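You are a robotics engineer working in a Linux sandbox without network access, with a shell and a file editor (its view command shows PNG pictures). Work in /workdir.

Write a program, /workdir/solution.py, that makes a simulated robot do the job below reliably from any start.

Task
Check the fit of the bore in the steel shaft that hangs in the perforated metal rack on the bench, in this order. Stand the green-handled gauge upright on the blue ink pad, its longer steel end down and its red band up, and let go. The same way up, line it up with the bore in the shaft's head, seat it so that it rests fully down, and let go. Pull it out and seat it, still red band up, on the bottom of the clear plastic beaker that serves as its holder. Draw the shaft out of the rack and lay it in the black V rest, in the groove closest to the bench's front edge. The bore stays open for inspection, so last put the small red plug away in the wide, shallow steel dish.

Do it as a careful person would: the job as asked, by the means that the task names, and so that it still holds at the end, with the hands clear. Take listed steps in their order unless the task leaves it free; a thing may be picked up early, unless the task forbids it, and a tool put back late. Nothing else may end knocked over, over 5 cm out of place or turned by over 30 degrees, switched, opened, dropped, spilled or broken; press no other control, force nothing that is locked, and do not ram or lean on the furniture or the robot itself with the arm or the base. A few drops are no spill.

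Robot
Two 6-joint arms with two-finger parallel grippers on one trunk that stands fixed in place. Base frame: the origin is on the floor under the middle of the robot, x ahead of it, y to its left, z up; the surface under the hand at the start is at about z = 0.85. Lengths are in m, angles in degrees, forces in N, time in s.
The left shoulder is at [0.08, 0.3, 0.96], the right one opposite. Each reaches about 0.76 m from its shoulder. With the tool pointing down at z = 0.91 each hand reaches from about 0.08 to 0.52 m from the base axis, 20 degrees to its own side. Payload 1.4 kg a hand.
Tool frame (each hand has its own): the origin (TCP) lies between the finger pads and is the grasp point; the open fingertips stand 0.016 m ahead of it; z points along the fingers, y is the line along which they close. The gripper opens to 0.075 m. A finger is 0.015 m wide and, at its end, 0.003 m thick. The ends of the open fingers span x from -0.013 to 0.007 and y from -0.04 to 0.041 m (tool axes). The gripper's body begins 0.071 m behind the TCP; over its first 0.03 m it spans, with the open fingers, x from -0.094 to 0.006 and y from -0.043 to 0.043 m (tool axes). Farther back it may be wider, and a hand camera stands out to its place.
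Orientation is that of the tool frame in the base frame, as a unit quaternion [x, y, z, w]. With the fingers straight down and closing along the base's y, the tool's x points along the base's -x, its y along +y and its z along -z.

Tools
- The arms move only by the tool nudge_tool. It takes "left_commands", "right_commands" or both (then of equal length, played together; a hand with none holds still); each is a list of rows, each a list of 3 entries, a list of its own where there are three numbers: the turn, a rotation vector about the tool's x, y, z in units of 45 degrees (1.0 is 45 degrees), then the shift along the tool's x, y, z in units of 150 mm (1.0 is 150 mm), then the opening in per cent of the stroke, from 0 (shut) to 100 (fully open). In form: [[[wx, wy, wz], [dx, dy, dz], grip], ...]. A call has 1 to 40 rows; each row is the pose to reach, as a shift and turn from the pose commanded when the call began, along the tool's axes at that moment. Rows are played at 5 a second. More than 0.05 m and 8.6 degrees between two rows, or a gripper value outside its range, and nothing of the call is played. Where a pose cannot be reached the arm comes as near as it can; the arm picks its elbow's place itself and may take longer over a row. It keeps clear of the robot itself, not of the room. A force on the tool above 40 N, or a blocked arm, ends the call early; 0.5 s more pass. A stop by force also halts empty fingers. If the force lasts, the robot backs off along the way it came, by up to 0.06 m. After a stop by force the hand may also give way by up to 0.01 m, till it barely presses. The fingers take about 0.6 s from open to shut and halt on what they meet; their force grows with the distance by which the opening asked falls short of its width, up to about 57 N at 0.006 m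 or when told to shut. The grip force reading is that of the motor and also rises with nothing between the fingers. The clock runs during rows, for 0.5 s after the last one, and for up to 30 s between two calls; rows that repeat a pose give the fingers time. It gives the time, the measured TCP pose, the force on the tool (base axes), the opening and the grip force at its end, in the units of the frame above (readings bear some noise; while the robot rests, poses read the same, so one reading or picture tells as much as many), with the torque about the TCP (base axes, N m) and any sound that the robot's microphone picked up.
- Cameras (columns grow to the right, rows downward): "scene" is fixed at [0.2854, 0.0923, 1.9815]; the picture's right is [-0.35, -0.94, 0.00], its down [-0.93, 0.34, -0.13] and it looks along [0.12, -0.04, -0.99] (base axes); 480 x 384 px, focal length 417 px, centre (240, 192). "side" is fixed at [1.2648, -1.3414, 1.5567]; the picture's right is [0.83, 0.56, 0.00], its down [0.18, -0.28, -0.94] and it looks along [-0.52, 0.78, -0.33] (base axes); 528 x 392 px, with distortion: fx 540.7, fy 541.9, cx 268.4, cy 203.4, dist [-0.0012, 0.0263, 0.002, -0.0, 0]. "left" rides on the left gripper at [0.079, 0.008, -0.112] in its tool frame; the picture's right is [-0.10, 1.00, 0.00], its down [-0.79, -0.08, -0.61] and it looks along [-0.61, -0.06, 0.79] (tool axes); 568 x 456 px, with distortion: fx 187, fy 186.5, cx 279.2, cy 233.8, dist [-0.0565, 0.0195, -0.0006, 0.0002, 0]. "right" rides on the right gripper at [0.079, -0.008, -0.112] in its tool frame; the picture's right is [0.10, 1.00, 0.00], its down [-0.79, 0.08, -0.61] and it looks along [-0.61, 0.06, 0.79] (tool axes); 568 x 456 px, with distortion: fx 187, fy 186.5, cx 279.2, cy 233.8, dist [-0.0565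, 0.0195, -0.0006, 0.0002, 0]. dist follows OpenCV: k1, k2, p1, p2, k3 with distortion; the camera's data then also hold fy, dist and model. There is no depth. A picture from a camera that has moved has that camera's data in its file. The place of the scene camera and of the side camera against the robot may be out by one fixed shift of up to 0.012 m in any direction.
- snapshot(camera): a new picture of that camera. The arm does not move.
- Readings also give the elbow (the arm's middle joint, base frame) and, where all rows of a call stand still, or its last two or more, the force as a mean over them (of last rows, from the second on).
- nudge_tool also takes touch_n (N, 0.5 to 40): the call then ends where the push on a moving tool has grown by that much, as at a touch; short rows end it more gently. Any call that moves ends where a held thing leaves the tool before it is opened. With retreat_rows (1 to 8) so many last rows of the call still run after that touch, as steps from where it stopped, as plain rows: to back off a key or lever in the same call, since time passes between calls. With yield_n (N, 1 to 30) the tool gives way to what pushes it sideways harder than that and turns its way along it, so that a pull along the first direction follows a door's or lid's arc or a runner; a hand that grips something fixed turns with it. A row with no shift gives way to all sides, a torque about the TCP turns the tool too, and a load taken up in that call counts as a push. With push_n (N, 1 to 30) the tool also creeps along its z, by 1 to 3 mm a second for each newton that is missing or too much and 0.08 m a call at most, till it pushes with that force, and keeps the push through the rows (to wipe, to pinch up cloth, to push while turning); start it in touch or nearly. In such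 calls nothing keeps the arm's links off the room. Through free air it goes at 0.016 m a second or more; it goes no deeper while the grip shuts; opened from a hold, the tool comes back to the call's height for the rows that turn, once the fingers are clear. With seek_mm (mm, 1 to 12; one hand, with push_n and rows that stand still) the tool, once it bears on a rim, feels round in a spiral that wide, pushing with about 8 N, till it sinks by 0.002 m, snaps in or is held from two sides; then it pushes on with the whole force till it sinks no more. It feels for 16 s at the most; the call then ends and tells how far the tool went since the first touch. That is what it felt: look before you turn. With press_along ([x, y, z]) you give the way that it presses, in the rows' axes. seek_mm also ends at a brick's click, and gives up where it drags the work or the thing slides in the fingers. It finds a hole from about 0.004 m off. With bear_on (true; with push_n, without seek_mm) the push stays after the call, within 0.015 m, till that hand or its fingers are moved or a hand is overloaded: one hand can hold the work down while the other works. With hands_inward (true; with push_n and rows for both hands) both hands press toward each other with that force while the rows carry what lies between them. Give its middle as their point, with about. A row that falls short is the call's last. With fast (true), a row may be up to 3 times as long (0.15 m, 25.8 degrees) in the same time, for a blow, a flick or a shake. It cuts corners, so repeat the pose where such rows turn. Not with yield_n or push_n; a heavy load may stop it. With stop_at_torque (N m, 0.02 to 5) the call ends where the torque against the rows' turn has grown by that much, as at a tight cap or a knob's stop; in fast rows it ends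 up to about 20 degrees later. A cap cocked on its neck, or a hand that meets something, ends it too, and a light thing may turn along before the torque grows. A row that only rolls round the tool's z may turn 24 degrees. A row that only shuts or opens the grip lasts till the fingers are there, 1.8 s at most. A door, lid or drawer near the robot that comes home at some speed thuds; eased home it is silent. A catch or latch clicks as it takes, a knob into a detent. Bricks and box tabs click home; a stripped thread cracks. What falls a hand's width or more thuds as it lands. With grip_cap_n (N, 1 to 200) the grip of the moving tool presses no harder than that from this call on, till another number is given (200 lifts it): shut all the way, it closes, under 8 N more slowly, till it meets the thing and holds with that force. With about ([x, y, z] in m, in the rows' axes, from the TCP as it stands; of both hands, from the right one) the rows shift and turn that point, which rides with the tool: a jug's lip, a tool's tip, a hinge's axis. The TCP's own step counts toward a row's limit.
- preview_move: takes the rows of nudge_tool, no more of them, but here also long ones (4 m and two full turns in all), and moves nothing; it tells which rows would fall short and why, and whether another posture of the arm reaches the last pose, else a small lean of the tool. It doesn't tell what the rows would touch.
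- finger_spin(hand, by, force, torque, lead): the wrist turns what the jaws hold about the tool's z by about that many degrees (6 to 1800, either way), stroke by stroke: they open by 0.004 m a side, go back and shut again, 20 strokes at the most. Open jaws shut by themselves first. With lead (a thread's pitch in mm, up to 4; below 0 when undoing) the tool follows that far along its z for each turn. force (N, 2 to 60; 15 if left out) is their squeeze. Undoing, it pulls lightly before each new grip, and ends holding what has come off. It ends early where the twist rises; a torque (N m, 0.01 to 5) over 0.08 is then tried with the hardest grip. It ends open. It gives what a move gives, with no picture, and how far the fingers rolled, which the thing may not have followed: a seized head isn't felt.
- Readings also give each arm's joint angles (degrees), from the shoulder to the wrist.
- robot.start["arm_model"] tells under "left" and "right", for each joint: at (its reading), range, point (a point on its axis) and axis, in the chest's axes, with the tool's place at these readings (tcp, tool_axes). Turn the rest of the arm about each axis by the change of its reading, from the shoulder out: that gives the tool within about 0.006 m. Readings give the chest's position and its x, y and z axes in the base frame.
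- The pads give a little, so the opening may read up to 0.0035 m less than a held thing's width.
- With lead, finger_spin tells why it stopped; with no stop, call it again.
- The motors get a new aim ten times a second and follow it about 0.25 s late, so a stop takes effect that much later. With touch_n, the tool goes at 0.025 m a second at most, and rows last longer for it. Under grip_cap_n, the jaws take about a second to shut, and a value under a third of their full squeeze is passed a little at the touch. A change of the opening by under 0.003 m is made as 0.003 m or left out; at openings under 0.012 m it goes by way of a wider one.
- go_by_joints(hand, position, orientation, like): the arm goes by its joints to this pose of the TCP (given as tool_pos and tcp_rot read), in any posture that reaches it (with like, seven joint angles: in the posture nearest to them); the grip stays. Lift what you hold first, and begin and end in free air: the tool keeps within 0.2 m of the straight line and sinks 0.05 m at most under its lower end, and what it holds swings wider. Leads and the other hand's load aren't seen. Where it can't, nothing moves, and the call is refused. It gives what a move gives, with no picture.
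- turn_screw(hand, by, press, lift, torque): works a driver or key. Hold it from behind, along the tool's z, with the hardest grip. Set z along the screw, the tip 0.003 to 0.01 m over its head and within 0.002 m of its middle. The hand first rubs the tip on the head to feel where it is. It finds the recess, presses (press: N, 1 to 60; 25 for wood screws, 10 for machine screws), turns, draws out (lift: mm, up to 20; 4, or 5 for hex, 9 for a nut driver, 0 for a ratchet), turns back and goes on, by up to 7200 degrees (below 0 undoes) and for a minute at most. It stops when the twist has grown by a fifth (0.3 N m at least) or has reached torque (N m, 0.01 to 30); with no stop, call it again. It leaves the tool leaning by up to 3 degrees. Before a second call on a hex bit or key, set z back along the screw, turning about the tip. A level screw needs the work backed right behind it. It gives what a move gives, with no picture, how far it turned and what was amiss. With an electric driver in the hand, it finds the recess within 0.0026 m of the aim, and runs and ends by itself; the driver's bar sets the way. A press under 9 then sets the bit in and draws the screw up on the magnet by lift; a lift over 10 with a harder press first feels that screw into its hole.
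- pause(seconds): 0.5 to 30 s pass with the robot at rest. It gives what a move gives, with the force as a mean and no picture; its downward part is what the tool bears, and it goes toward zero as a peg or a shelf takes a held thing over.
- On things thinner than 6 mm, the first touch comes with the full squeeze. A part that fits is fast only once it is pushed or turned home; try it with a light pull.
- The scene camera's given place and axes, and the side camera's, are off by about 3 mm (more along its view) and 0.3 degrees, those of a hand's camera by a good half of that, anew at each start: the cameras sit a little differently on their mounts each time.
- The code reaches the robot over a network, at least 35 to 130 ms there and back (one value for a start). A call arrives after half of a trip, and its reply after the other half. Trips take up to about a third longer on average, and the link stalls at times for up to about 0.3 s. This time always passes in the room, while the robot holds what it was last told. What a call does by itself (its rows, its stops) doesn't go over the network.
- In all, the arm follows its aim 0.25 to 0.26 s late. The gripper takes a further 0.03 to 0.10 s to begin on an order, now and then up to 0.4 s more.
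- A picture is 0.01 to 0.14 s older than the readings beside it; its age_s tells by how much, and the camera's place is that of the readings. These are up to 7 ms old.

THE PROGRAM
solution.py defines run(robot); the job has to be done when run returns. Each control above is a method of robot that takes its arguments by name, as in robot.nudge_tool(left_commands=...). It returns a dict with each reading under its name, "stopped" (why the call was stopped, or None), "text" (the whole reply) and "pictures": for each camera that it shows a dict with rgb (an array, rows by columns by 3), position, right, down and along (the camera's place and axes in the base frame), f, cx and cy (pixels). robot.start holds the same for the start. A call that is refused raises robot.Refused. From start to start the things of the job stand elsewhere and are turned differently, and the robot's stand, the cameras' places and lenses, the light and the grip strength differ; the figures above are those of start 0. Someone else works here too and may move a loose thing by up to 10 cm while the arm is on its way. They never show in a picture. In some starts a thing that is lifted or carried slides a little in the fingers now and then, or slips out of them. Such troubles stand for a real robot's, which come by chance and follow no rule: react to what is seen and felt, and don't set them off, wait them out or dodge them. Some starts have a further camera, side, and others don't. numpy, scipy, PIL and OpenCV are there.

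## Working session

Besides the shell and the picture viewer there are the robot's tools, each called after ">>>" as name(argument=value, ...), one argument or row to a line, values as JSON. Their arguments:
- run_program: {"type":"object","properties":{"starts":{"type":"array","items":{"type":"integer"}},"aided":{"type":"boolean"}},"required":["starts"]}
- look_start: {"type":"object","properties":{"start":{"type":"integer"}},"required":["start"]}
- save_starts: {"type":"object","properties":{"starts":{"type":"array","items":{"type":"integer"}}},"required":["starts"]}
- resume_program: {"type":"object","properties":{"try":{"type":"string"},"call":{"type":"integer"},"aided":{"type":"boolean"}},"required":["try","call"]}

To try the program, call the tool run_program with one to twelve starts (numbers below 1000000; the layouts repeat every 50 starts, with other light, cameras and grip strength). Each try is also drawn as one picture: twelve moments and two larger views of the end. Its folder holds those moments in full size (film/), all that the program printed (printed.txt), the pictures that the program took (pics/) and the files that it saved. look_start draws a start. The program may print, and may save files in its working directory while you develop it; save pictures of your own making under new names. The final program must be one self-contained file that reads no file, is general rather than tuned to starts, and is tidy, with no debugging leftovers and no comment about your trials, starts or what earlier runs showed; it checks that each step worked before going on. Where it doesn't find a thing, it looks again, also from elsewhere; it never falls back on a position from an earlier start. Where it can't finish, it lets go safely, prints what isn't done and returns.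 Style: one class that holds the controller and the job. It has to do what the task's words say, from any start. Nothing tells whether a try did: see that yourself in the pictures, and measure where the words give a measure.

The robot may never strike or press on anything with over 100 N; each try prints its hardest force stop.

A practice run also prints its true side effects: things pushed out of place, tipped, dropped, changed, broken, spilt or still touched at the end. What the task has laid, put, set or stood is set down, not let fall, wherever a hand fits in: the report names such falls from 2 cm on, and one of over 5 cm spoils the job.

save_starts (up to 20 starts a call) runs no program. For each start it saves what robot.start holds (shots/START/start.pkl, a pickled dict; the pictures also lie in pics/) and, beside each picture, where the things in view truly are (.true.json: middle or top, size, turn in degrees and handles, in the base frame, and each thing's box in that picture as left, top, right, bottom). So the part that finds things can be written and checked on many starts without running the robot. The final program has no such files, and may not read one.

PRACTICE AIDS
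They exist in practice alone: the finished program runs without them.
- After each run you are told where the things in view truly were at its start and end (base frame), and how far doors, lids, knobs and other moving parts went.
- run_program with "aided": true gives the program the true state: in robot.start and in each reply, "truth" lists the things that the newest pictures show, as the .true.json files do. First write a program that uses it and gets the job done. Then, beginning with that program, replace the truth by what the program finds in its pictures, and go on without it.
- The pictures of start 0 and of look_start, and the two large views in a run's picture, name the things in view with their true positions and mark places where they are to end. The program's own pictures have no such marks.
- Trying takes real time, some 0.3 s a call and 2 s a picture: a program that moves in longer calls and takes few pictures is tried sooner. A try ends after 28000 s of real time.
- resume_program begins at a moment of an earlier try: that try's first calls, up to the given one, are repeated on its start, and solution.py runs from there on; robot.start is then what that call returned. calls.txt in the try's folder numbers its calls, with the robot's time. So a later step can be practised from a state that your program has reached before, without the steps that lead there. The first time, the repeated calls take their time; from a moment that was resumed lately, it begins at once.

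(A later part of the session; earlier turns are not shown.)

```bash
cd /workdir && cat src/f_plan.py src/g_job.py
```

```text
    # Choosing grips.

    def stances(self, hand, name, grips, site, limit=3000):
        """The ways in which a hand can serve a site, cheapest first.

        Each is a grip's number, that grip spun about the thing's axis, and a cost.
        """
        number, spin = combinations(np.flatnonzero(np.isfinite(grips.cost)),
                                    np.arange(0, 360, 7.5) * DEG)
        holds = turn("z", spin) @ grips.poses[number]
        poses = np.concatenate([[site.path[0] @ holds @ lift(-BACK_OFF)],
                                site.path[:, None] @ holds])
        joints = self.joints_for(hand, poses)
        spare = slack(joints).min(0)
        swing = np.abs(np.diff(joints, axis=0)).max((0, 2))
        cost = (site.cost + (8 * DEG / (np.maximum(spare, 0) + 1.5 * DEG)) ** 2
                + (swing / (30 * DEG)) ** 2 + (poses[1, :, 2, 1] / 0.5) ** 2
                + 0.3 * (joints[1, :, 4] / (60 * DEG)) ** 2)
        if site.kind == "bore":
            cost += np.maximum(grips.lean[number] / (30 * DEG) - 1, 0)
        solids = self.obstacles(ignore=[name])
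        chosen = np.flatnonzero((spare > 0) & (swing < 45 * DEG))
        tips = carry(poses[1, chosen], np.array([(-0.003, 0, 0.012), (-0.044, 0, -0.1)]))
        chosen = chosen[np.min([distance_to(solid, tips) for solid in solids], (0, 2)) > 0.002]
        chosen = chosen[np.argsort((cost + grips.cost[number])[chosen])[:limit]]
        joints = joints[:, chosen]
        gap = np.minimum(grips.width[number[chosen]] + site.spare, STROKE)
        room = np.minimum(
            self.clearance(hand, joints[[0, 1, -1]], gap, solids, other=False).min(0),
            self.clearance(hand, joints[1], gap, solids_of(name, site.path[0]), other=False))
        cost = cost[chosen] + (0.012 / np.maximum(room, 1e-4)) ** 2
        order = np.argsort(cost)
        order = order[room[order] > 0.004]
        return Record(number=number[chosen][order], holds=holds[chosen][order], cost=cost[order],
                      joints=joints[:, order], gap=gap[order])

    def best_stances(self, hand, name, grips, sites):
        """For each grip the cheapest stance at any of the sites, and the costs of these."""
        best, costs = {}, np.full(len(grips.cost), np.inf)
        for site in sites:
            found = self.stances(hand, name, grips, site)
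            for number, first in zip(*np.unique(found.number, return_index=True)):
                if found.cost[first] < costs[number]:
                    costs[number] = found.cost[first]
                    best[number] = Record(hand=hand, site=site, hold=found.holds[first],
                                          width=grips.width[number], lean=grips.lean[number],
                                          gap=found.gap[first])
        return best, costs

    def holder(self, name):
        return next((hand for hand, arm in self.arms.items()
                     if arm.load and arm.load.name == name), None)

    def sources(self, hand, name):
        """The sites that stand for the place where a thing rests now."""
        if self.seats[name] == "rack":
            return rack_sites(self.things[name], place(self.arms[hand].foot))
        return [site_at(self.seats[name], self.things[name])]

    def plan(self, name, target):
        """The stances that bring a thing to a target: two, or four with a change of hands."""
        grips, holder = grips_of(name), self.holder(name)
        if holder:
            load = self.arms[holder].load
            held = Record(poses=load.grip, width=load.width, cost=0.0, height=load.grip[2, 3],
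                          lean=load.lean)
            grips = Record(**{key: np.insert(values, 0, vars(held)[key], 0)
                              for key, values in vars(grips).items()})
            takes = {hand: ({0: None}, np.where((np.arange(len(grips.cost)) == 0)
                                                & (hand == holder), 0, np.inf)) for hand in HANDS}
        else:
            takes = {hand: self.best_stances(hand, name, grips, self.sources(hand, name))
                     for hand in HANDS}
        puts = {hand: self.best_stances(hand, name, grips, [target]) for hand in HANDS}
        plans = []
        for hand in HANDS:
            total = grips.cost + takes[hand][1] + puts[hand][1]
            if np.isfinite(total.min()):
                number = total.argmin()
                plans.append((total.min(), [takes[hand][0][number], puts[hand][0][number]]))
        for hand in HANDS if name != "plug" else ():
            costs = [grips.cost + takes[hand][1], grips.cost + puts[OTHER[hand]][1]]
            bound = min([cost for cost, _ in plans], default=np.inf) - HANDOVER_COST
            for cost, numbers, stances in self.handovers(hand, name, grips, costs, bound):
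                plans.append((cost + HANDOVER_COST, [takes[hand][0][numbers[0]], *stances,
                                                     puts[OTHER[hand]][0][numbers[1]]]))
        return min(plans, key=lambda plan: plan[0], default=(np.inf, None))[1]

    def handovers(self, giver, name, grips, costs, bound):
        """Ways to pass a thing to the other hand, given what each grip costs either hand."""
        hands, middle = (giver, OTHER[giver]), SHAPES[name][-1][1] / 2
        for point in HANDOVER_POINTS if costs[0].min() + costs[1].min() < bound else ():
            site = Record(kind="air", path=(shift(point) @ lift(-middle))[None], spare=0.04, cost=0)
            sides = [self.stances(hand, name, Record(**{**vars(grips), "cost": cost}), site, 1000)
                     for hand, cost in zip(hands, costs)]
            first, second = combinations(*(np.arange(len(side.cost)) for side in sides))
            numbers = sides[0].number[first], sides[1].number[second]
            spacing = np.abs(grips.height[numbers[0]] - grips.height[numbers[1]])
            total = (sides[0].cost[first] + sides[1].cost[second] + costs[0][numbers[0]]
                     + costs[1][numbers[1]] + (0.04 / (spacing + 1e-3)) ** 4)
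            order = np.argsort(total)[:4000]
            for pairs in np.array_split(order[total[order] < bound], 10):
                (ours, sizes), (theirs, _) = (
                    self.balls(hand, side.joints[1, index[pairs]], side.gap[index[pairs]])
                    for hand, side, index in zip(hands, sides, (first, second)))
                room = (apart(ours, theirs, sizes) - sizes).min(-1)
                if (room > 0.012).any():
                    rated = np.where(room > 0.012, total[pairs] + (0.02 / room) ** 2, np.inf)
                    pair, bound = pairs[rated.argmin()], rated.min()
                    yield bound, [number[pair] for number in numbers], [
                        Record(hand=hand, site=site, hold=side.holds[index[pair]],
                               width=grips.width[number[pair]], lean=grips.lean[number[pair]],
                               gap=side.gap[index[pair]])
                        for hand, side, index, number in zip(hands, sides, (first, second), numbers)]
                    break

    # Handling things.

    def target(self, kind):
        return site_at(kind, self.things[SEATS[kind].bearer] @ SEATS[kind].pose)

    def spun(self, stance):
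        """The present grip, spun about the thing's axis to face as the stance does."""
        grip = self.arms[stance.hand].load.grip
        spin = np.arctan2(*stance.hold[1::-1, 1]) - np.arctan2(*grip[1::-1, 1])
        return turn("z", spin) @ grip

    def measure_load(self, hand, views):
        """Finds how the thing really sits in the fingers."""
        load = self.arms[hand].load
        spread = (0.7, 5, 0.7, 5, 1, 4) if len(views) == 1 else (1.2, 5, 1.2, 5, 3, 4)
        if not self.track(load.name, views, spread, self.tool(hand)):
            raise Setback(f"the {load.name} isn't seen in the {hand} hand")
        load.grip = inverse(self.things[load.name]) @ self.tool(hand)

    def slide(self, hand, poses, stride, limit):
        """Takes a laden tool up or down through poses, and tells how far short it ends.

        Each stride starts from where the tool has got to.  Where the load sticks, it is rocked
        about its foot under a push that grows up to a limit in newtons.
        """
        arm = self.arms[hand]
        poses = np.vstack([between(first, last, 40) for first, last in zip(poses, poses[1:])])
        way = np.sign(poses[-1, 2, 3] - poses[0, 2, 3])
        marks, weight, push = way * poses[:, 2, 3], WEIGHTS[arm.load.name][0], 0.0
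        spin = turn("z", np.arange(8) * 45 * DEG)
        rocking = inverse(arm.load.grip) @ spin @ turn("x", 1.2 * DEG) @ inverse(spin) @ arm.load.grip
        done = way * self.tool(hand)[2, 3]
        while marks[-1] - done > 0.003 and push <= limit:
            arm.aim = self.read_joints(hand)
            goal = poses[min(np.searchsorted(marks, done + stride), len(poses) - 1)]
            rows = [between(self.tool(hand), goal, 3), goal @ rocking[:8 * (push > 1)], [goal]]
            self.move({hand: self.joints_for(hand, np.vstack(rows))}, {hand: weight + way * push})
            gain = way * self.tool(hand)[2, 3] - done
            push, done = (push + 0.9 if gain < 0.003 else push / 2), done + max(gain, 0)
        return marks[-1] - done

    def back_off(self, hand):
        self.glide(hand, self.pose_at(hand, self.arms[hand].aim) @ lift(-BACK_OFF), 0.06)

    def grasp(self, name, stance):
        """Goes to a thing, looks at it again from there, and shuts the fingers on it."""
        hand, arm, kind = stance.hand, self.arms[stance.hand], stance.site.kind
        before, arm.opening = self.things[name], stance.gap
        hold = turn("z", np.arctan2(*(inverse(before) @ stance.site.path[0])[1::-1, 0])) @ stance.hold
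        self.travel(hand, before @ hold @ lift(-BACK_OFF))
        self.settle(hand)
        lying = abs(before[2, 2]) < 0.5
        spread = {"air": (2, 2, 0, 4, 4, 3), "beaker": (3, 3, 0, 5, 5, 1)}.get(
            kind, (0, 0, 4 * lying, 5, 5, 1))
        if not self.track(name, [self.look(hand)], spread):
            raise Setback(f"the {name} isn't where it was")
        self.glide(hand, [self.things[name] @ hold @ lift(-0.02), self.things[name] @ hold], 0.04)
        self.settle(hand, 0.002, 0.003, 2)
        self.open_to(hand, 0.0)
        if abs(self.gap(hand) - stance.width) > 0.006:
            self.open_to(hand, stance.gap)
            self.back_off(hand)
            raise Setback(f"the fingers missed the {name}")
        pose = inverse(self.tool(hand)) @ self.things[name]
        pose[1, 3] = 0
        arm.load = Record(name=name, grip=inverse(pose), width=stance.width, lean=stance.lean)
        arm.centre = pose @ lift(WEIGHTS[name][1])

    def take(self, name, stance):
        """Takes a thing from where it rests and lifts it clear."""
        hand = stance.hand
        self.park(OTHER[hand])
        self.grasp(name, stance)
        self.bear({hand: WEIGHTS[name][0]})
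        way_out = stance.site.path @ inverse(stance.site.path[0]) @ self.tool(hand)
        if self.slide(hand, way_out, 0.02, 5.5) > 0.008:
            raise Setback(f"the {name} doesn't come free")
        self.seats[name] = None
        self.measure_load(hand, [self.look(hand)])

    def hand_over(self, name, giving, taking):
        """Passes a thing from one hand to the other."""
        giver, taker = giving.hand, taking.hand
        self.travel(giver, giving.site.path[0] @ self.spun(giving))
        self.settle(giver)
        self.measure_load(giver, [self.look(giver), self.look("scene")])
        self.grasp(name, taking)
        self.bear({giver: 0.0, taker: WEIGHTS[name][0]})
        self.arms[giver].load = None
        self.open_to(giver, giving.gap)
        self.back_off(giver)
        self.park(giver)
        self.measure_load(taker, [self.look(taker)])

    def bore_views(self, hand, point):
        """Pictures of a point over the shaft from three sides, each fixed on the shaft."""
        views = [self.look(hand)]
        for _ in range(2):
            self.watch(OTHER[hand], point, (15, 25), np.cross(place(views[-1].pose) - point, [0, 0, 1]))
            views.append(self.look(OTHER[hand]))
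        self.park(OTHER[hand])
        views = [view for view in views if self.anchor(view, "shaft")]
        if len(views) < 2:
            raise Setback("the shaft's head isn't seen")
        return views

    def line_up(self, name, stance):
        """Brings a held thing over its seat, and in line with it by what the pictures show."""
        hand, kind = stance.hand, stance.site.kind
        above = lift(np.array([0.02, 0.01, 0.0])) @ stance.site.path[-1] @ self.spun(stance)
        self.travel(hand, above[np.argmax(slack(self.joints_for(hand, above)) > 0)])
        for _ in range(3):
            self.settle(hand)
            if kind == "bore":
                views = self.bore_views(hand, place(stance.site.path[-1]))
            else:
                views = [self.look(hand), self.look("scene")]
                if not self.track(SEATS[kind].bearer, views, (0, 0, 2 * (kind == "pad"), 4, 4, 0)):
                    raise Setback(f"the {SEATS[kind].bearer} isn't where it was")
            self.measure_load(hand, views)
            top = self.target(kind).path[-1]
            near = (length((place(self.things[name]) - place(top))[:2]) < 0.008
                    and axis_of(self.things[name]) @ axis_of(top) > np.cos(4 * DEG))
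            self.glide(hand, lift(0.004) @ top @ self.spun(stance))
            if near:
                break
        self.settle(hand, 0.001, 0.006)

    def put(self, name, stance):
        """Lines a held thing up over its seat, sets it down and lets go."""
        self.line_up(name, stance)
        self.set_down(name, stance)

    def set_down(self, name, stance):
        hand, arm, kind = stance.hand, self.arms[stance.hand], stance.site.kind
        path = self.target(kind).path
        stride, limit = (0.01, 5.5) if kind == "bore" else (0.02, 2.0)
        if self.slide(hand, path[::-1] @ self.spun(stance), stride, limit) > 0.01:
            raise Setback(f"the {name} doesn't go down")
        self.bear({hand: -1.0})
        self.bear({hand: 0.0})
        self.things[name], self.seats[name], arm.load = path[0], kind, None
        self.open_to(hand, stance.gap)
        self.back_off(hand)
        views = [self.look(hand), self.look("scene")]
        if not self.track(name, views, (0, 0, 0, 4, 4, 3)):
            raise Setback(f"the {name} isn't seen in its place")

    def bring(self, name, kind):
        """Brings a thing to a seat."""
        if not self.holder(name):
            self.take(name, self.plan(name, self.target(kind))[0])
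        stances = self.plan(name, self.target(kind))
        if len(stances) == 4:
            self.hand_over(name, *stances[1:3])
            stances = self.plan(name, self.target(kind))
        self.put(name, stances[-1])

    def work(self):
        views = self.wake()
        for name in CERTAINTY:
            self.locate(name, views)
        for name, kind, words in STEPS:
            self.bring(name, kind)
        for hand in HANDS:
            self.park(hand)
```

```bash
cd /workdir && cat src/c_vision.py
```

```text
def new_view(picture):
    """A picture with its camera's pose (x right, y down, z along) and lens."""
    pose = shift(picture["position"])
    axes = np.array([picture["right"], picture["down"], picture["along"]], float).T
    pose[:3, :3] = Rotation.from_matrix(axes).as_matrix()
    rgb = np.asarray(picture["rgb"], np.uint8)
    return Record(rgb=rgb, pose=pose, free=np.ones(rgb.shape[:2], np.uint8), fields={},
                  focal=np.array([picture["f"], picture.get("fy", picture["f"])]),
                  centre=np.array([picture["cx"], picture["cy"]]) - 0.5,
                  lens=np.array(picture.get("dist", np.zeros(5)), float))


def project(view, points):
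    """The pixels of points; those that the lens can't show land far outside the picture."""
    local = ((points - place(view.pose)) @ view.pose[:3, :3]).astype(np.float32)
    depth = np.maximum(local[..., 2], 1e-3)
    x, y = np.clip(local[..., 0] / depth, -4, 4), np.clip(local[..., 1] / depth, -4, 4)
    if view.lens.any():
        k1, k2, p1, p2, k3 = view.lens.tolist()
        r2 = x * x + y * y
        grow = 1 + r2 * (k1 + r2 * (k2 + r2 * k3))
        x, y = (x * grow + 2 * p1 * x * y + p2 * (r2 + 2 * x * x),
                y * grow + 2 * p2 * x * y + p1 * (r2 + 2 * y * y))
    pixels = np.stack([x, y], -1) * view.focal + view.centre
    return np.where(local[..., 2:] > 0.01, np.clip(pixels, -9999, 9999), -9999).astype(np.float32)


def sample(image, pixels, method=cv2.INTER_LINEAR):
    """The image at pixels (m, n, 2); zero outside it."""
    return np.concatenate([cv2.remap(image, part, None, method)
                           for part in np.array_split(pixels, 1 + len(pixels) // 30000)])


def shade(view, kind):
    """How "red", "green", "blue" or "dark" each pixel is, from 0 to 1, whatever the light."""
    image = np.log(cv2.GaussianBlur(view.rgb.astype(np.float32), (0, 0), 0.6) + 12)
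    if kind == "dark":
        grey = image.max(2)
        return np.clip((np.percentile(grey[::4, ::4], 75) - grey - 0.4) / 0.7, 0, 1)
    image -= np.median((image - image.mean(2, keepdims=True))[::4, ::4], axis=(0, 1))
    channel = ["red", "green", "blue"].index(kind)
    return np.clip((image[..., channel] - np.delete(image, channel, 2).mean(2)) / 0.5, 0, 1)


def field(view, kind):
    """A view's shade and edges of one kind: "all" edges, "faint" ones, or those of a shade."""
    if kind not in view.fields:
        if kind in ("all", "faint"):
            image = np.log(view.rgb.astype(np.float32) + 25).mean(2)
        else:
            image = shade(view, kind).astype(np.float32)
        floor = {"all": 0.012, "faint": 0.005}.get(kind, 0.08)
        smooth = cv2.GaussianBlur(image, (0, 0), 0.8)
        slope = np.dstack([cv2.Sobel(smooth, -1, 1, 0), cv2.Sobel(smooth, -1, 0, 1)]) / 8
        slope *= view.free[..., None]
        gx, gy = slope[..., 0], slope[..., 1]
        power = gx * gx + gy * gy
        weight = power / (cv2.dilate(power, np.ones((3, 3))) + 1e-12) / (power + floor ** 2)
        layers = np.dstack([(gx * gx - gy * gy) * weight, 2 * gx * gy * weight, image * view.free])
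        view.fields[kind] = Record(slope=slope, floor=floor, layers={0: layers})
    return view.fields[kind]


def trace(term, poses):
    """A term's pixels, unit normals and weights, with its thing at each of the poses."""
    pixels = project(term.view, carry(poses, term.points))
    weights = term.weights * sample(term.view.free, pixels, cv2.INTER_NEAREST)
    if term.directions is None:
        return pixels, None, weights
    along = project(term.view, carry(poses, term.points + 0.001 * term.directions)) - pixels
    return pixels, along[..., ::-1] * [-1, 1] / (length(along)[..., None] + 1e-6), weights


def agreement(terms, poses, blur, doubt=1.0):
    """How well outlines lie on edges and spots on their shade, from about 0 to 1."""
    total, count = np.zeros(len(poses)), doubt
    for term in terms:
        layers = field(term.view, term.kind).layers
        if blur not in layers:
            gain = np.sqrt(1 + blur * blur / 1.2)
            layers[blur] = cv2.GaussianBlur(layers[0], (0, 0), blur) * np.float32([gain, gain, 1])
        pixels, normals, weights = trace(term, poses)
        seen = sample(layers[blur], pixels)
        if normals is None:
            match = seen[..., 2]
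        else:
            nx, ny = normals[..., 0], normals[..., 1]
            match = seen[..., 0] * (nx * nx - ny * ny) + seen[..., 1] * 2 * nx * ny
        total, count = total + (match * weights).sum(-1), count + np.maximum(weights, 0).sum(-1)
    return total / count


def terms_of(model, views, pose):
    return [term for view in views for term in model(view, pose) if len(term.points)]


def thinned(terms, count):
    """The same terms with about so many outline points in all."""
    step = 1 + sum(len(term.points) for term in terms) // count
    return [term if term.directions is None else Record(
        view=term.view, kind=term.kind, points=term.points[::step],
        directions=term.directions[::step], weights=term.weights[::step] * step) for term in terms]


def search(terms, moved, spread, blurs, seed):
    """The parameters, about zero within their spread, at which the terms agree best."""
    random, elite, crowd = np.random.default_rng(seed), 24, 500
    trials = spread * random.standard_normal((4 * crowd, len(spread)))
    trials[0] = 0
    doubt = 1 + 0.2 * sum(np.abs(term.weights).sum() for term in terms)
    for blur in np.repeat(blurs, 2):
        merit = (agreement(terms, moved(trials), blur, doubt)
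                 - 0.004 * ((trials / spread) ** 2).sum(1))
        best = trials[np.argsort(-merit)[:elite]]
        a, b, c, d = random.integers(0, elite, (4, crowd))
        trials = (best[np.minimum(a, b)] + 0.5 * (best[c] - best[d]) * random.random((crowd, 1))
                  + 0.15 * blur / blurs[0] * spread * random.standard_normal((crowd, len(spread)))
                  * random.random((crowd, 1)))
        trials[:elite] = best
    return best[0]


def nearest_edges(edges, pixels, normals, reach):
    """For points of an outline: how far along the normal an edge lies, and how clear it is."""
    steps = np.arange(-reach, reach + 0.01, 0.5)
    slope = sample(edges.slope, (pixels[:, None] + normals[:, None] * steps[:, None])
                   .astype(np.float32), cv2.INTER_CUBIC)
    across = np.abs((slope * normals[:, None]).sum(-1))
    inner = across[:, 1:-1]
    peak = ((inner >= across[:, :-2]) & (inner > across[:, 2:])
            & (inner > 0.88 * length(slope)[:, 1:-1]))
    merit = peak * inner / (inner + 2 * edges.floor) * np.exp(-(steps[1:-1] / reach) ** 2)
    index = merit.argmax(1) + 1
    before, top, after = (across[np.arange(len(index)), index + k] for k in (-1, 0, 1))
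    fine = 0.25 * np.clip((before - after) / np.minimum(before - 2 * top + after, -1e-9), -2, 2)
    return steps[index] + fine, (merit.max(1) > 0) * top ** 2 / (top ** 2 + edges.floor ** 2)


def refine(terms, moved, found, spread):
    """Draws the outlines onto the nearest edges."""
    terms = [term for term in terms if term.directions is not None]
    for reach in (4, 3, 2.5, 2, 2) if terms else ():
        rows, poses = [], moved(found + np.vstack([0 * spread, np.diag(spread / 100)]))
        for term in terms:
            pixels, normals, weights = trace(term, poses)
            slopes = 100 * ((pixels[1:] - pixels[0]) * normals[0]).sum(-1).T
            misses, clear = nearest_edges(field(term.view, term.kind), pixels[0], normals[0], reach)
            rows.append((slopes, misses, clear * weights[0] * (np.abs(slopes).max(1) < 200)))
        slopes, misses, weights = map(np.concatenate, zip(*rows))
        step = np.zeros(len(spread))
        for _ in range(4):
            trust = weights / (1 + ((misses - slopes @ step) / (0.25 * reach)) ** 2)
            step = np.linalg.solve(slopes.T @ (slopes * trust[:, None]) + np.eye(len(spread)),
                                   slopes.T @ (trust * misses) - found / spread)
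        found = found + step * spread
    return found


def fit(model, views, guess, pivot, spread, blurs=(3, 2, 1), seed=0):
    """The pose near a guess at which a model fits the views best, and how well it fits there.

    The spread tells how far the thing may be turned about and shifted along the pivot's axes.
    """
    spread = np.maximum(spread, 1e-6)

    def moved(trials):
        return pivot @ twist(trials) @ inverse(pivot) @ guess

    found = search(thinned(terms_of(model, views, guess), 300), moved, spread, blurs, seed)
    pose = moved(refine(terms_of(model, views, moved(found)), moved, found, spread))
    return pose, agreement(terms_of(model, views, pose), pose[None], 1, 4.0)[0]


def circles(rings, count):
    """Points and tangents on level circles, each given by its height and radius."""
    angle, (height, radius) = np.arange(count) * 2 * np.pi / count, np.transpose(rings)[..., None]
    cos, sin = np.cos(angle) + 0 * radius, np.sin(angle) + 0 * radius
    return (np.stack([radius * cos, radius * sin, height + 0 * cos], -1).reshape(-1, 3),
            np.stack([-sin, cos, 0 * cos], -1).reshape(-1, 3) * np.repeat(radius, count)[:, None]
            * 2 * np.pi / count)


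def strokes(lines, step):
    """Points and steps along straight lines, given as pairs of ends."""
    points, steps = [np.zeros((0, 3))], [np.zeros((0, 3))]
    for first, last in np.reshape(lines, (-1, 2, 3)):
        count = max(1, int(round(length(last - first) / step)))
        points.append(first + np.outer((np.arange(count) + 0.5) / count, last - first))
        steps.append(np.tile((last - first) / count, (count, 1)))
    return np.vstack(points), np.vstack(steps)


def rectangle(half_x, half_y, height):
    corners = np.array([(1, 1, 1), (-1, 1, 1), (-1, -1, 1), (1, -1, 1)]) * [half_x, half_y, height]
    return np.stack([corners, np.roll(corners, -1, 0)], 1)


def contour(sections, eye):
    """The rims and flanks of round sections, as seen from a point in their frame."""
    rings = [ring for bottom, top, lower, upper in sections
             for ring in ((bottom, lower), (top, upper))]
    flanks = []
    for bottom, top, lower, upper in sections:
        share = (lower + (upper - lower) * (eye[2] - bottom) / (top - bottom)) / length(eye[:2])
        for side in (1, -1) if abs(share) < 1 else ():
            spin = turn("z", np.arctan2(eye[1], eye[0]) + side * np.arccos(share))
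            flanks.append(carry(spin, np.array([(lower, 0, bottom), (upper, 0, top)])))
    count = 16 + int(800 * max(radius for _, radius in rings))
    return [np.vstack(part) for part in zip(circles(rings, count), strokes(flanks, 0.003))]


def blocked(view, points, solids, way=1):
    """Whether the line of sight passes through solids before points (way 1) or behind (-1)."""
    rays = place(view.pose) - points
    shares = np.minimum(np.geomspace(0.001, 0.3, 30) / length(rays)[:, None], 1)
    along = points[:, None] + way * rays[:, None] * shares[..., None]
    return np.any([distance_to(solid, along).min(1) < -0.0003 for solid in solids]
                  + [np.zeros(len(points), bool)], 0)


def term_of(view, pose, kind, points, steps, weights, screens, backdrops=()):
    """What a view can show of an outline (with steps along it) or of spots (steps None).

    Points behind the screens or before the backdrops are left out, and an outline counts by
    its length in the picture.
    """
    points = np.asarray(points, float)
    placed = carry(pose, points)
    pixels = project(view, placed)
    weights = weights * np.ones(len(points))
    if steps is not None:
        weights *= np.minimum(length(project(view, carry(pose, points + steps)) - pixels) / 4, 1.5)
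    shown = sample(view.free, pixels[None], cv2.INTER_NEAREST)[0] > 0
    shown[shown] = ~(blocked(view, placed[shown], screens)
                     | blocked(view, placed[shown], backdrops, -1))
    return Record(view=view, kind=kind, points=points[shown], weights=weights[shown],
                  directions=None if steps is None else (steps / length(steps)[:, None])[shown])


def rack_model(holes):
    """The rims of the rack's holes, the slots in its shelf, and its front edges."""
    low, high = holes.min(0) - RACK_MARGIN, holes.max(0) + RACK_MARGIN
    rim, round_steps = circles([(0, HOLE_RADIUS)], 24)
    slot, square_steps = strokes(rectangle(SLOT_HALF, SLOT_HALF, RACK_SHELF - RACK_TOP), 0.006)
    front, front_steps = strokes([[(low[0], y, z - 0.003) for y in (low[1], high[1])]
                                  for z in (RACK_TOP, RACK_SHELF)], 0.01)
    points = np.vstack([(holes[:, None] + np.vstack([rim, slot])).reshape(-1, 3), front])
    steps = np.vstack([np.tile(np.vstack([round_steps, square_steps]), (len(holes), 1)),
                       front_steps])

    def model(view, pose):
        rays = place(view.pose) - points
        crossing = points + rays * (RACK_TOP - points[:, 2:]) / np.maximum(rays[:, 2:], 1e-3)
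        covered = ((crossing > low - 0.003) & (crossing < high + 0.003))[:, :2].all(1)
        shown = np.where(points[:, 2] < RACK_TOP - 0.01, ~covered, rays[:, 2] > 0.015)
        steep = np.minimum(1, 4 * np.abs(rays[:, 2]) / length(rays))
        return [term_of(view, pose, "all", points[shown], steps[shown], steep[shown], [])]
    return model


def thing_model(name, screens):
    """A function that gives the terms of a thing in a view, apart from what the screens hide."""
    def model(view, pose):
        eye = place(inverse(pose) @ view.pose)
        size = 0.012 * view.focal[0] / length(eye)
        terms = [term_of(view, pose, kind, np.array(spots)[:, :3], None,
                         np.array(spots)[:, 3] * size / 4, screens)
                 for kind, spots in SPOTS.get(name, {}).items()]
        if name == "pad":
            outline = strokes(rectangle(PAD_SIZE[0] / 2, PAD_SIZE[1] / 2, PAD_TOP), 0.005)
            return terms + [term_of(view, pose, "blue", *outline, 1, screens)]
        if name == "rest":
            return terms + [term_of(view, pose, "dark", *strokes(rest_lines(eye), 0.006), 1, screens)]
        if name == "shaft" and eye[2] > BORE_MOUTH[1][0]:
            points, steps = circles(BORE_MOUTH, 32)
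            shown = (points[:, :2] @ eye[:2] > 0) == (np.arange(64) >= 32)
            terms.append(term_of(view, pose, "dark", points[shown], steps[shown], 1.5, screens))
        own = solids_of(name, pose) if len(SHAPES[name]) > 1 else []
        for kind, chosen in OUTLINES[name].items():
            backdrops = [own[index] for index in chosen] if kind in ("red", "green") else []
            terms.append(term_of(view, pose, kind, *contour([SHAPES[name][k] for k in chosen], eye),
                                 1, screens + own, backdrops))
        return terms
    return model


def rest_lines(eye):
    """The outline of the V rest's two rows of blocks: the near foot and the far grooves."""
    lines = []
    for y, height in REST_ROWS:
        near = np.sign(eye[1] - y) * BLOCK_THICKNESS / 2
        lines.append([(-0.029, y + near, 0.004), (2 * GROOVE_PITCH + 0.029, y + near, 0.004)])
        for x, side in zip(*combinations(np.arange(3) * GROOVE_PITCH, (-1, 1))):
            lines.append([(x, y - near, height - GROOVE_DEPTH),
                          (x + side * GROOVE_DEPTH, y - near, height)])
    return lines


def find_rack(view):
    """The middles of the rack's holes as the fixed camera sees them, and how clear they are."""
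    step = 0.0025
    xs, ys = np.arange(0.4, 1.25, step), np.arange(-0.6, 0.7, step)
    centres = np.c_[(*combinations(xs, ys), np.full(len(xs) * len(ys), RACK_TOP))]
    rim, steps = circles([(0, HOLE_RADIUS)], 12)
    term = Record(view=view, kind="all", points=rim, directions=steps * 100, weights=1.0)
    shown = sample(view.free, project(view, centres)[:, None], cv2.INTER_NEAREST)[:, 0]
    merit = ((agreement([term], shift(centres), 0.8, 2.0) - 0.15) * shown).reshape(len(xs), -1)
    grid = np.c_[tuple(combinations(*map(range, RACK_GRID)))] * HOLE_PITCH
    cells = np.rint(grid / step).astype(int)
    rows, columns = merit.shape - cells.max(0)
    total = sum(merit[i:i + rows, j:j + columns] for i, j in cells)
    i, j = np.unravel_index(total.argmax(), total.shape)
    return np.c_[grid + [xs[i], ys[j]], np.full(len(grid), RACK_TOP)], total.max()


def sight_rack(view, holes, pivot, spread):
    """The camera's pose at which the rack fits a view, and how well it fits."""
    model, blurs = rack_model(holes), (5, 3, 2, 1, 0.6)
    motion, _ = max((fit(model, [view], np.eye(4), shift(pivot), spread, blurs, seed)
                     for seed in range(4)), key=lambda found: found[1])
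    pose = inverse(motion) @ view.pose
    moved = Record(**{**vars(view), "pose": pose})
    motion, quality = fit(model, [moved], np.eye(4), shift(pivot), spread / 2)
    return inverse(motion) @ pose, quality


def resting(name, x, y, yaw):
    """The poses of a thing that rests on the bench with its middle at x, y."""
    pose = shift(np.stack(np.broadcast_arrays(x, y, BENCH), -1)) @ turn("z", yaw)
    return pose @ LYING_GAUGE if name == "gauge" else pose


def scour(name, views, low, high, count=4):
    """The places and yaws between two corners of the bench where a thing most likely rests."""
    step, yaws = (0.01, np.arange(0, 360, 20) * DEG) if name in ("gauge", "pad") else (0.005, [0])
    x, y, yaw = combinations(np.arange(low[0], high[0], step), np.arange(low[1], high[1], step), yaws)
    poses, merit = resting(name, x, y, yaw), 0.0
    for view in views:
        if name in SPOTS:
            terms = [Record(view=view, kind=kind, points=np.array(spots)[:, :3], directions=None,
                            weights=np.array(spots)[:, 3]) for kind, spots in SPOTS[name].items()]
        else:
            bottom, top, lower, upper = SHAPES[name][0]
            points, steps = circles([(bottom + 0.002, lower), (top, upper)], 20)
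            terms = [Record(view=view, kind=next(iter(OUTLINES[name])), points=points,
                            directions=steps / length(steps)[:, None], weights=1.0)]
        merit += np.maximum(agreement(terms, poses, 1.2, 4.0), 0) ** 2
    found = []
    for _ in range(count):
        best = merit.argmax()
        found.append((x[best], y[best], yaw[best]))
        merit[np.hypot(x - x[best], y - y[best]) < 0.02] = 0
    return found
```

```bash
cd /workdir && cat dev/dbg.py dev/lg dev/build.py dev/ed.py dev/drive_full.py; cat solution.py; ls dev runs; cat dev/t_plan.py; cat dev/t_lag.py
```

```text
import sys,time,pickle
sys.path.insert(0,'/workdir/dev')
import job
from job import *
from cam import truth
np.set_printoptions(precision=4,suppress=True,linewidth=200)
def mm(v): return (np.asarray(v)*1e3).round(1)
def dg(v): return (np.asarray(v)/DEG).round(2)
class Dbg(BoreCheck):
    def __init__(s,robot,log=True):
        if log: sys.stdout=open('log.txt','w',buffering=1)
        s.n=0; s.T={}; s.t0=time.time(); s.ncall=0; s.data=[]; s.verbose=True
        if 'truth' in robot.start: s.T.update(truth(robot.start['truth']))
        super().__init__(robot)
    def call(s,control,**k):
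        t=time.time(); o=super().call(control,**k); s.ncall+=1
        if o.get('truth'): s.T.update(truth(o['truth']))
        if s.verbose:
            s.data.append((s.ncall,control,{h:(solve_joints(inverse(a.foot)@a.command),s.read_joints(h),s.readings[h+'_ft_force'],s.readings[h+'_ft_torque'],a.aim,a.weight,a.load and a.load.name,place(a.centre)) for h,a in s.arms.items()}))
            pickle.dump(s.data,open('data.pkl','wb'))
        if control!='snapshot' and s.verbose:
            for h in HANDS:
                if h+'_commands' in k or k.get('hand')==h:
                    a=s.arms[h]; q=s.read_joints(h)
                    print('   #%d t%.1f %s n%d'%(s.ncall,o['time'],h[0],len(k.get(h+'_commands',[]))),'at',mm(place(s.tool(h))),'miss',mm(place(links(q)[-1])-place(links(a.aim)[-1])),'dq',dg(q-a.aim).round(1),'gap %.1f w%.1f'%(1e3*s.gap(h),a.weight),s.held(h),o['stopped'] or '',[v for kk,v in o.items() if 'reach' in kk] or '')
        return o
    def held(s,h):
        l=s.arms[h].load; t=l and s.T.get(TN[l.name])
        return '' if not t else 'T%s/%s'%(mm(t['c']+s.bore0).astype(int),t.get('tilt'))
    def mark(s,what,args):
        d={k:v for k,v in vars(s).items() if k not in('robot','readings','data')}
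        pickle.dump((d,what,args),open('s%03d_%s.pkl'%(s.ncall,what),'wb'))
    def restore(s,run,n,what):
        import glob
        d,what,args=pickle.load(open(glob.glob('/workdir/runs/%s/s%03d_%s.pkl'%(run,n,what))[0],'rb')); vars(s).update(d); return args
    def look(s,camera):
        v=super().look(camera); s.keep(v); return v
    def keep(s,v):
        v.n=s.n; d=dict(vars(v)); d['fields']={}; d['T']=dict(s.T); d['holes']=s.holes; d['things']=pickle.loads(pickle.dumps(s.things)); d['read']={k:x for k,x in s.readings.items() if k not in('pictures','truth','text')}
        d['tools']={h:s.tool(h) for h in HANDS}; d['loads']={h:s.arms[h].load for h in HANDS}
        pickle.dump(d,open('v%03d_%s.pkl'%(s.n,v.camera),'wb')); print('   #%d look'%s.ncall,s.n,v.camera); s.n+=1
    def sight(s,v):
        p0=v.pose; ok=super().sight(v); e=s.arms[v.camera].error
        d=untwist(inverse(p0)@v.pose); r=untwist(inverse(s.camera_pose(v,e))@v.pose)
        print('   sight',ok,'change',dg(d[:3]),mm(d[3:]),'resid',dg(r[:3]),mm(r[3:]),'err',dg(e[:6]),mm(e[6:9]),dg(e[9:12]),mm(e[12:]))
        if ok:
            f='v%03d_%s.pkl'%(v.n,v.camera); x=pickle.load(open(f,'rb')); x['pose0']=x['pose']; x['pose']=v.pose; pickle.dump(x,open(f,'wb'))
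        return ok
    def rel(s,name):
        t=s.T.get(TN[name]); 
        if t is None or 'bore0' not in vars(s): return ''
        p=s.things[name]; c=place(p@lift(MID.get(name,0))); e=c-t['c']-s.bore0
        if name in('pad','beaker','dish','rest'): e[2]=0
        return 'err %s tilt %.1f true %s'%(mm(e),np.arccos(np.clip(p[2,2],-1,1))/DEG,t.get('tilt'))
    def track(s,name,views,spread,pivot=None):
        p0=s.things[name]; ok=super().track(name,views,spread,pivot); d=untwist(inverse(p0)@s.things[name]); p=s.things[name]
        print(' track',name,[v.n for v in views],ok,'q %.2f'%LAST[1],'moved',mm(place(p)-place(p0)),dg(d[:2]),s.rel(name))
        pickle.dump((name,[v.n for v in views],p0,LAST[0],dict(s.things)),open('t%03d_%s.pkl'%(views[-1].n,name),'wb')); return ok
    def locate(s,name,views):
        if 'bore0' not in vars(s) and 'bore' in s.T: s.bore0=np.r_[(s.holes[2]-s.T['bore']['c'])[:2],0]
        ok=super().locate(name,views); print(' locate',name,ok,mm(place(s.things[name])) if ok else '',s.rel(name) if ok else ''); return ok
    def plan(s,name,target):
        t=time.time(); P=super().plan(name,target); print('PLAN',name,target.kind,' | '.join(desc(s,x) for x in P if x) if P else None,'%.1fs'%(time.time()-t)); return P
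for m in ['bring','grasp','take','hand_over','line_up','set_down','slide','watch','bear','recover']:
    def wrap(m):
        def f(s,*a,**k):
            if m in('bring','take','hand_over','line_up','set_down','recover'): s.mark(m,a)
            print('  >',m,*[x for x in a if isinstance(x,(str,dict))]); return getattr(BoreCheck,m)(s,*a,**k)
        return f
    setattr(Dbg,m,wrap(m))
TN={'gauge':'green plug gauge','plug':'red bore plug','pad':'ink pad_top','beaker':'plastic beaker','dish':'steel parts dish','rest':'black V rest front groove_top','shaft':'steel shaft'}
MID={'gauge':0.0685,'shaft':0.09,'plug':0.017}
LAST=[None,0]; _fit=job.fit
def _lfit(*a,**k):
    r=_fit(*a,**k); LAST[:]=r; return r
job.fit=_lfit
def desc(J,st):
    p=st.site.path[0]@st.hold; q=J.joints_for(st.hand,p); pitch=np.arcsin(-p[2,2])
    return '%s:%s g%3.0f l%4.0f p%3.0f q5%4.0f q6%4.0f'%(st.hand[0],st.site.kind,1e3*st.hold[2,3],st.lean/DEG,pitch/DEG,q[4]/DEG,q[5]/DEG)
def loadview(f): return Record(**pickle.load(open(f,'rb')))
#!/bin/bash
# lg RUN 'from-regex' [n]
sed -n "/$2/,\$p" /workdir/runs/$1/log.txt | grep -v "^  File\|^    [a-z~^]\|^   #[0-9]* look\|^ *[~^]*$" | sed 's/  */ /g; s/\[ /[/g; s/ \]/]/g' | cut -c1-170 | head -${3:-80}
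import glob
def build():
    s=''.join(open(f).read() for f in sorted(glob.glob('/workdir/src/[a-z]_*.py')))
    open('/workdir/dev/job.py','w').write(s); return s
if __name__=='__main__': build()
def sub(p,a,b):
    import glob
    p=glob.glob('/workdir/src/%s_*.py'%p)[0] if len(p)==1 else p
    s=open(p).read(); assert s.count(a)==1,(p,a,s.count(a)); open(p,'w').write(s.replace(a,b))
import sys,os; sys.path.insert(0,'/workdir/dev')
from dbg import *
import traceback
def run(robot):
    J=Dbg(robot); print({k:v for k,v in os.environ.items() if 'THREAD' in k})
    try: J.work()
    except Exception: print(traceback.format_exc())
import sys,os; sys.path.insert(0,'/workdir/dev')
from dbg import *
import traceback
def run(robot):
    J=Dbg(robot); name,stance=J.restore('014_start21',116,'take'); h='left'; a=J.arms[h]
    def go(tag,L,n,rep=0,show=True):
        ws=list(np.linspace(a.weight,L/12.,n+1)[1:])+[L/12.]*rep
        q=np.array([a.aim]*len(ws)); P=J.command_for(h,q,0*q,np.array(ws,float))
        R=[[(r[:3]/(45*DEG)).tolist(),(r[3:]/0.15).tolist(),0.0] for r in untwist(inverse(a.command)@P)]
        c0=a.command; a.command=P[-1]; a.weight=ws[-1]; p0=J.read_pose(h); t0=J.readings['time']
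        o=J.call('nudge_tool',left_commands=R); d=untwist(inverse(J.read_pose(h))@P[-1]); m=untwist(inverse(p0)@J.read_pose(h))
        if show or o['stopped']: print('==',tag,'L',L,'rows',n,rep,'cmd %.0f lag %.0f mm %.1f deg'%(1e3*length(place(c0)-place(P[-1])),1e3*length(d[3:]),length(d[:3])/DEG),'moved %.1f %.1f'%(1e3*length(m[3:]),length(m[:3])/DEG),(o['stopped'] or '')[:18])
        if o['stopped']: a.command=J.read_pose(h); a.aim=J.read_joints(h); a.weight=0
        return not o['stopped']
    def pre(L):
        go('zero',0,3,0,False)
        n=int(np.ceil(abs(L)/14))
        return all(go('pre',round(l),1,2,False) for l in np.linspace(0,L,n+1)[1:])
    try:
        J.park('right'); J.grasp(name,stance)
        print('== T1',pre(-126))
        pre(36) and go('T7',60,3,1)
        pre(36) and go('T8',60,3,6)
        pre(36) and go('T9',66,15,3)
        pre(-40) and go('T2',-66,3,6)
        pre(-56) and go('T3',-70,2,6) and go('T4',-45,3,6)
        pre(-66) and go('T4b',-54,2,4) 
        pre(56) and go('T5',70,2,6) and go('T5b',80,1,6) and go('T5c',55,3,6)
        pre(0) and go('T10',70,2,10)
        pre(0) and go('T11',70,15,3)
    except Exception: print(traceback.format_exc())
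dev:
__pycache__
build.py
cam.py
dbg.py
drive_full.py
ed.py
fit.py
job.py
kin.py
lg
lib.py
meas.py
mont.py
rackfit.py
sheet.py
show.py
sum_plan.py
t_bore.py
t_dim.py
t_find.py
t_g.py
t_k.py
t_lag.py
t_pad.py
t_plan.py
t_rack.py
t_rest.py
t_scene.py
t_watch.py
table.py
tshow.py

runs:
004_start0
005_start0
006_start0
007_start0
007_start1
007_start3
008_start0
009_start0
010_start0
011_start12
011_start21
011_start3
011_start38
012_start21
012_start3
013_start21
013_start3
014_start0
014_start21
015_start21
016_start21
017_start21
018_start21
019_start21
from show import *
from cam import start
from t_find import TN as TN2
def world(s):
    d,T=start(s)
    class R: start=d
    J=BoreCheck(R); b=T['bore']['c']
    grid=np.c_[tuple(combinations(range(4),range(6)))]*HOLE_PITCH; J.holes=np.c_[grid-grid[2]+b[:2],np.full(24,RACK_TOP)]
    for n,k in TN2.items():
        if k in T:
            c=T[k]['c']; J.things[n]=resting(n,c[0],c[1],T[k]['yaw']*DEG if n=='pad' else 0); J.seats[n]='bench'
        else: print('missing',s,n)
    J.things['shaft']=shift([b[0],b[1],0.858]); J.seats['shaft']='rack'; return J
def desc(J,st):
    p=st.site.path[0]@st.hold; P=np.concatenate([[p@lift(-BACK_OFF)],st.site.path@st.hold]); q=J.joints_for(st.hand,P); pitch=np.arcsin(-p[2,2])
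    name=J.now; room=J.clearance(st.hand,q[[0,1,-1]],st.gap,J.obstacles([name]),other=False).min()
    return '%s:%-6s g%3.0f l%4.0f p%3.0f s%2.0f r%2.0f'%(st.hand[0],st.site.kind,1e3*st.hold[2,3],st.lean/DEG,pitch/DEG,slack(q).min()/DEG,room*1e3)
if __name__=='__main__':
  for s in eval(sys.argv[1]):
    J=world(s); th=J.things
    for name,kind,_ in STEPS:
        J.now=name; tg=J.target(kind); P=J.plan(name,tg)
        print('%2d'%s,name[0],' | '.join(desc(J,x) for x in P) if P else kind+' NONE', P[0].site.cost if P and name=='shaft' else '',flush=True)
        th[name]=tg.path[0]; J.seats[name]=kind
from dbg import *
import glob
for run in sys.argv[2:]:
    D=pickle.load(open(glob.glob('/workdir/runs/%s/data.pkl'%run)[0],'rb'))
    for n,c,d in D:
        if c!='nudge_tool': continue
        for h in HANDS:
            qc,q,F,T=d[h][:4]; e=untwist(inverse(links(q)[-1])@links(qc)[-1])
            if length(e[3:])>float(sys.argv[1])/1e3: print(run,n,h,'lag %.0f %.1f'%(length(e[3:])*1e3,length(e[:3])/DEG),'dq',dg(qc-q).round(1),'q',dg(q).round(0),F,T)
```

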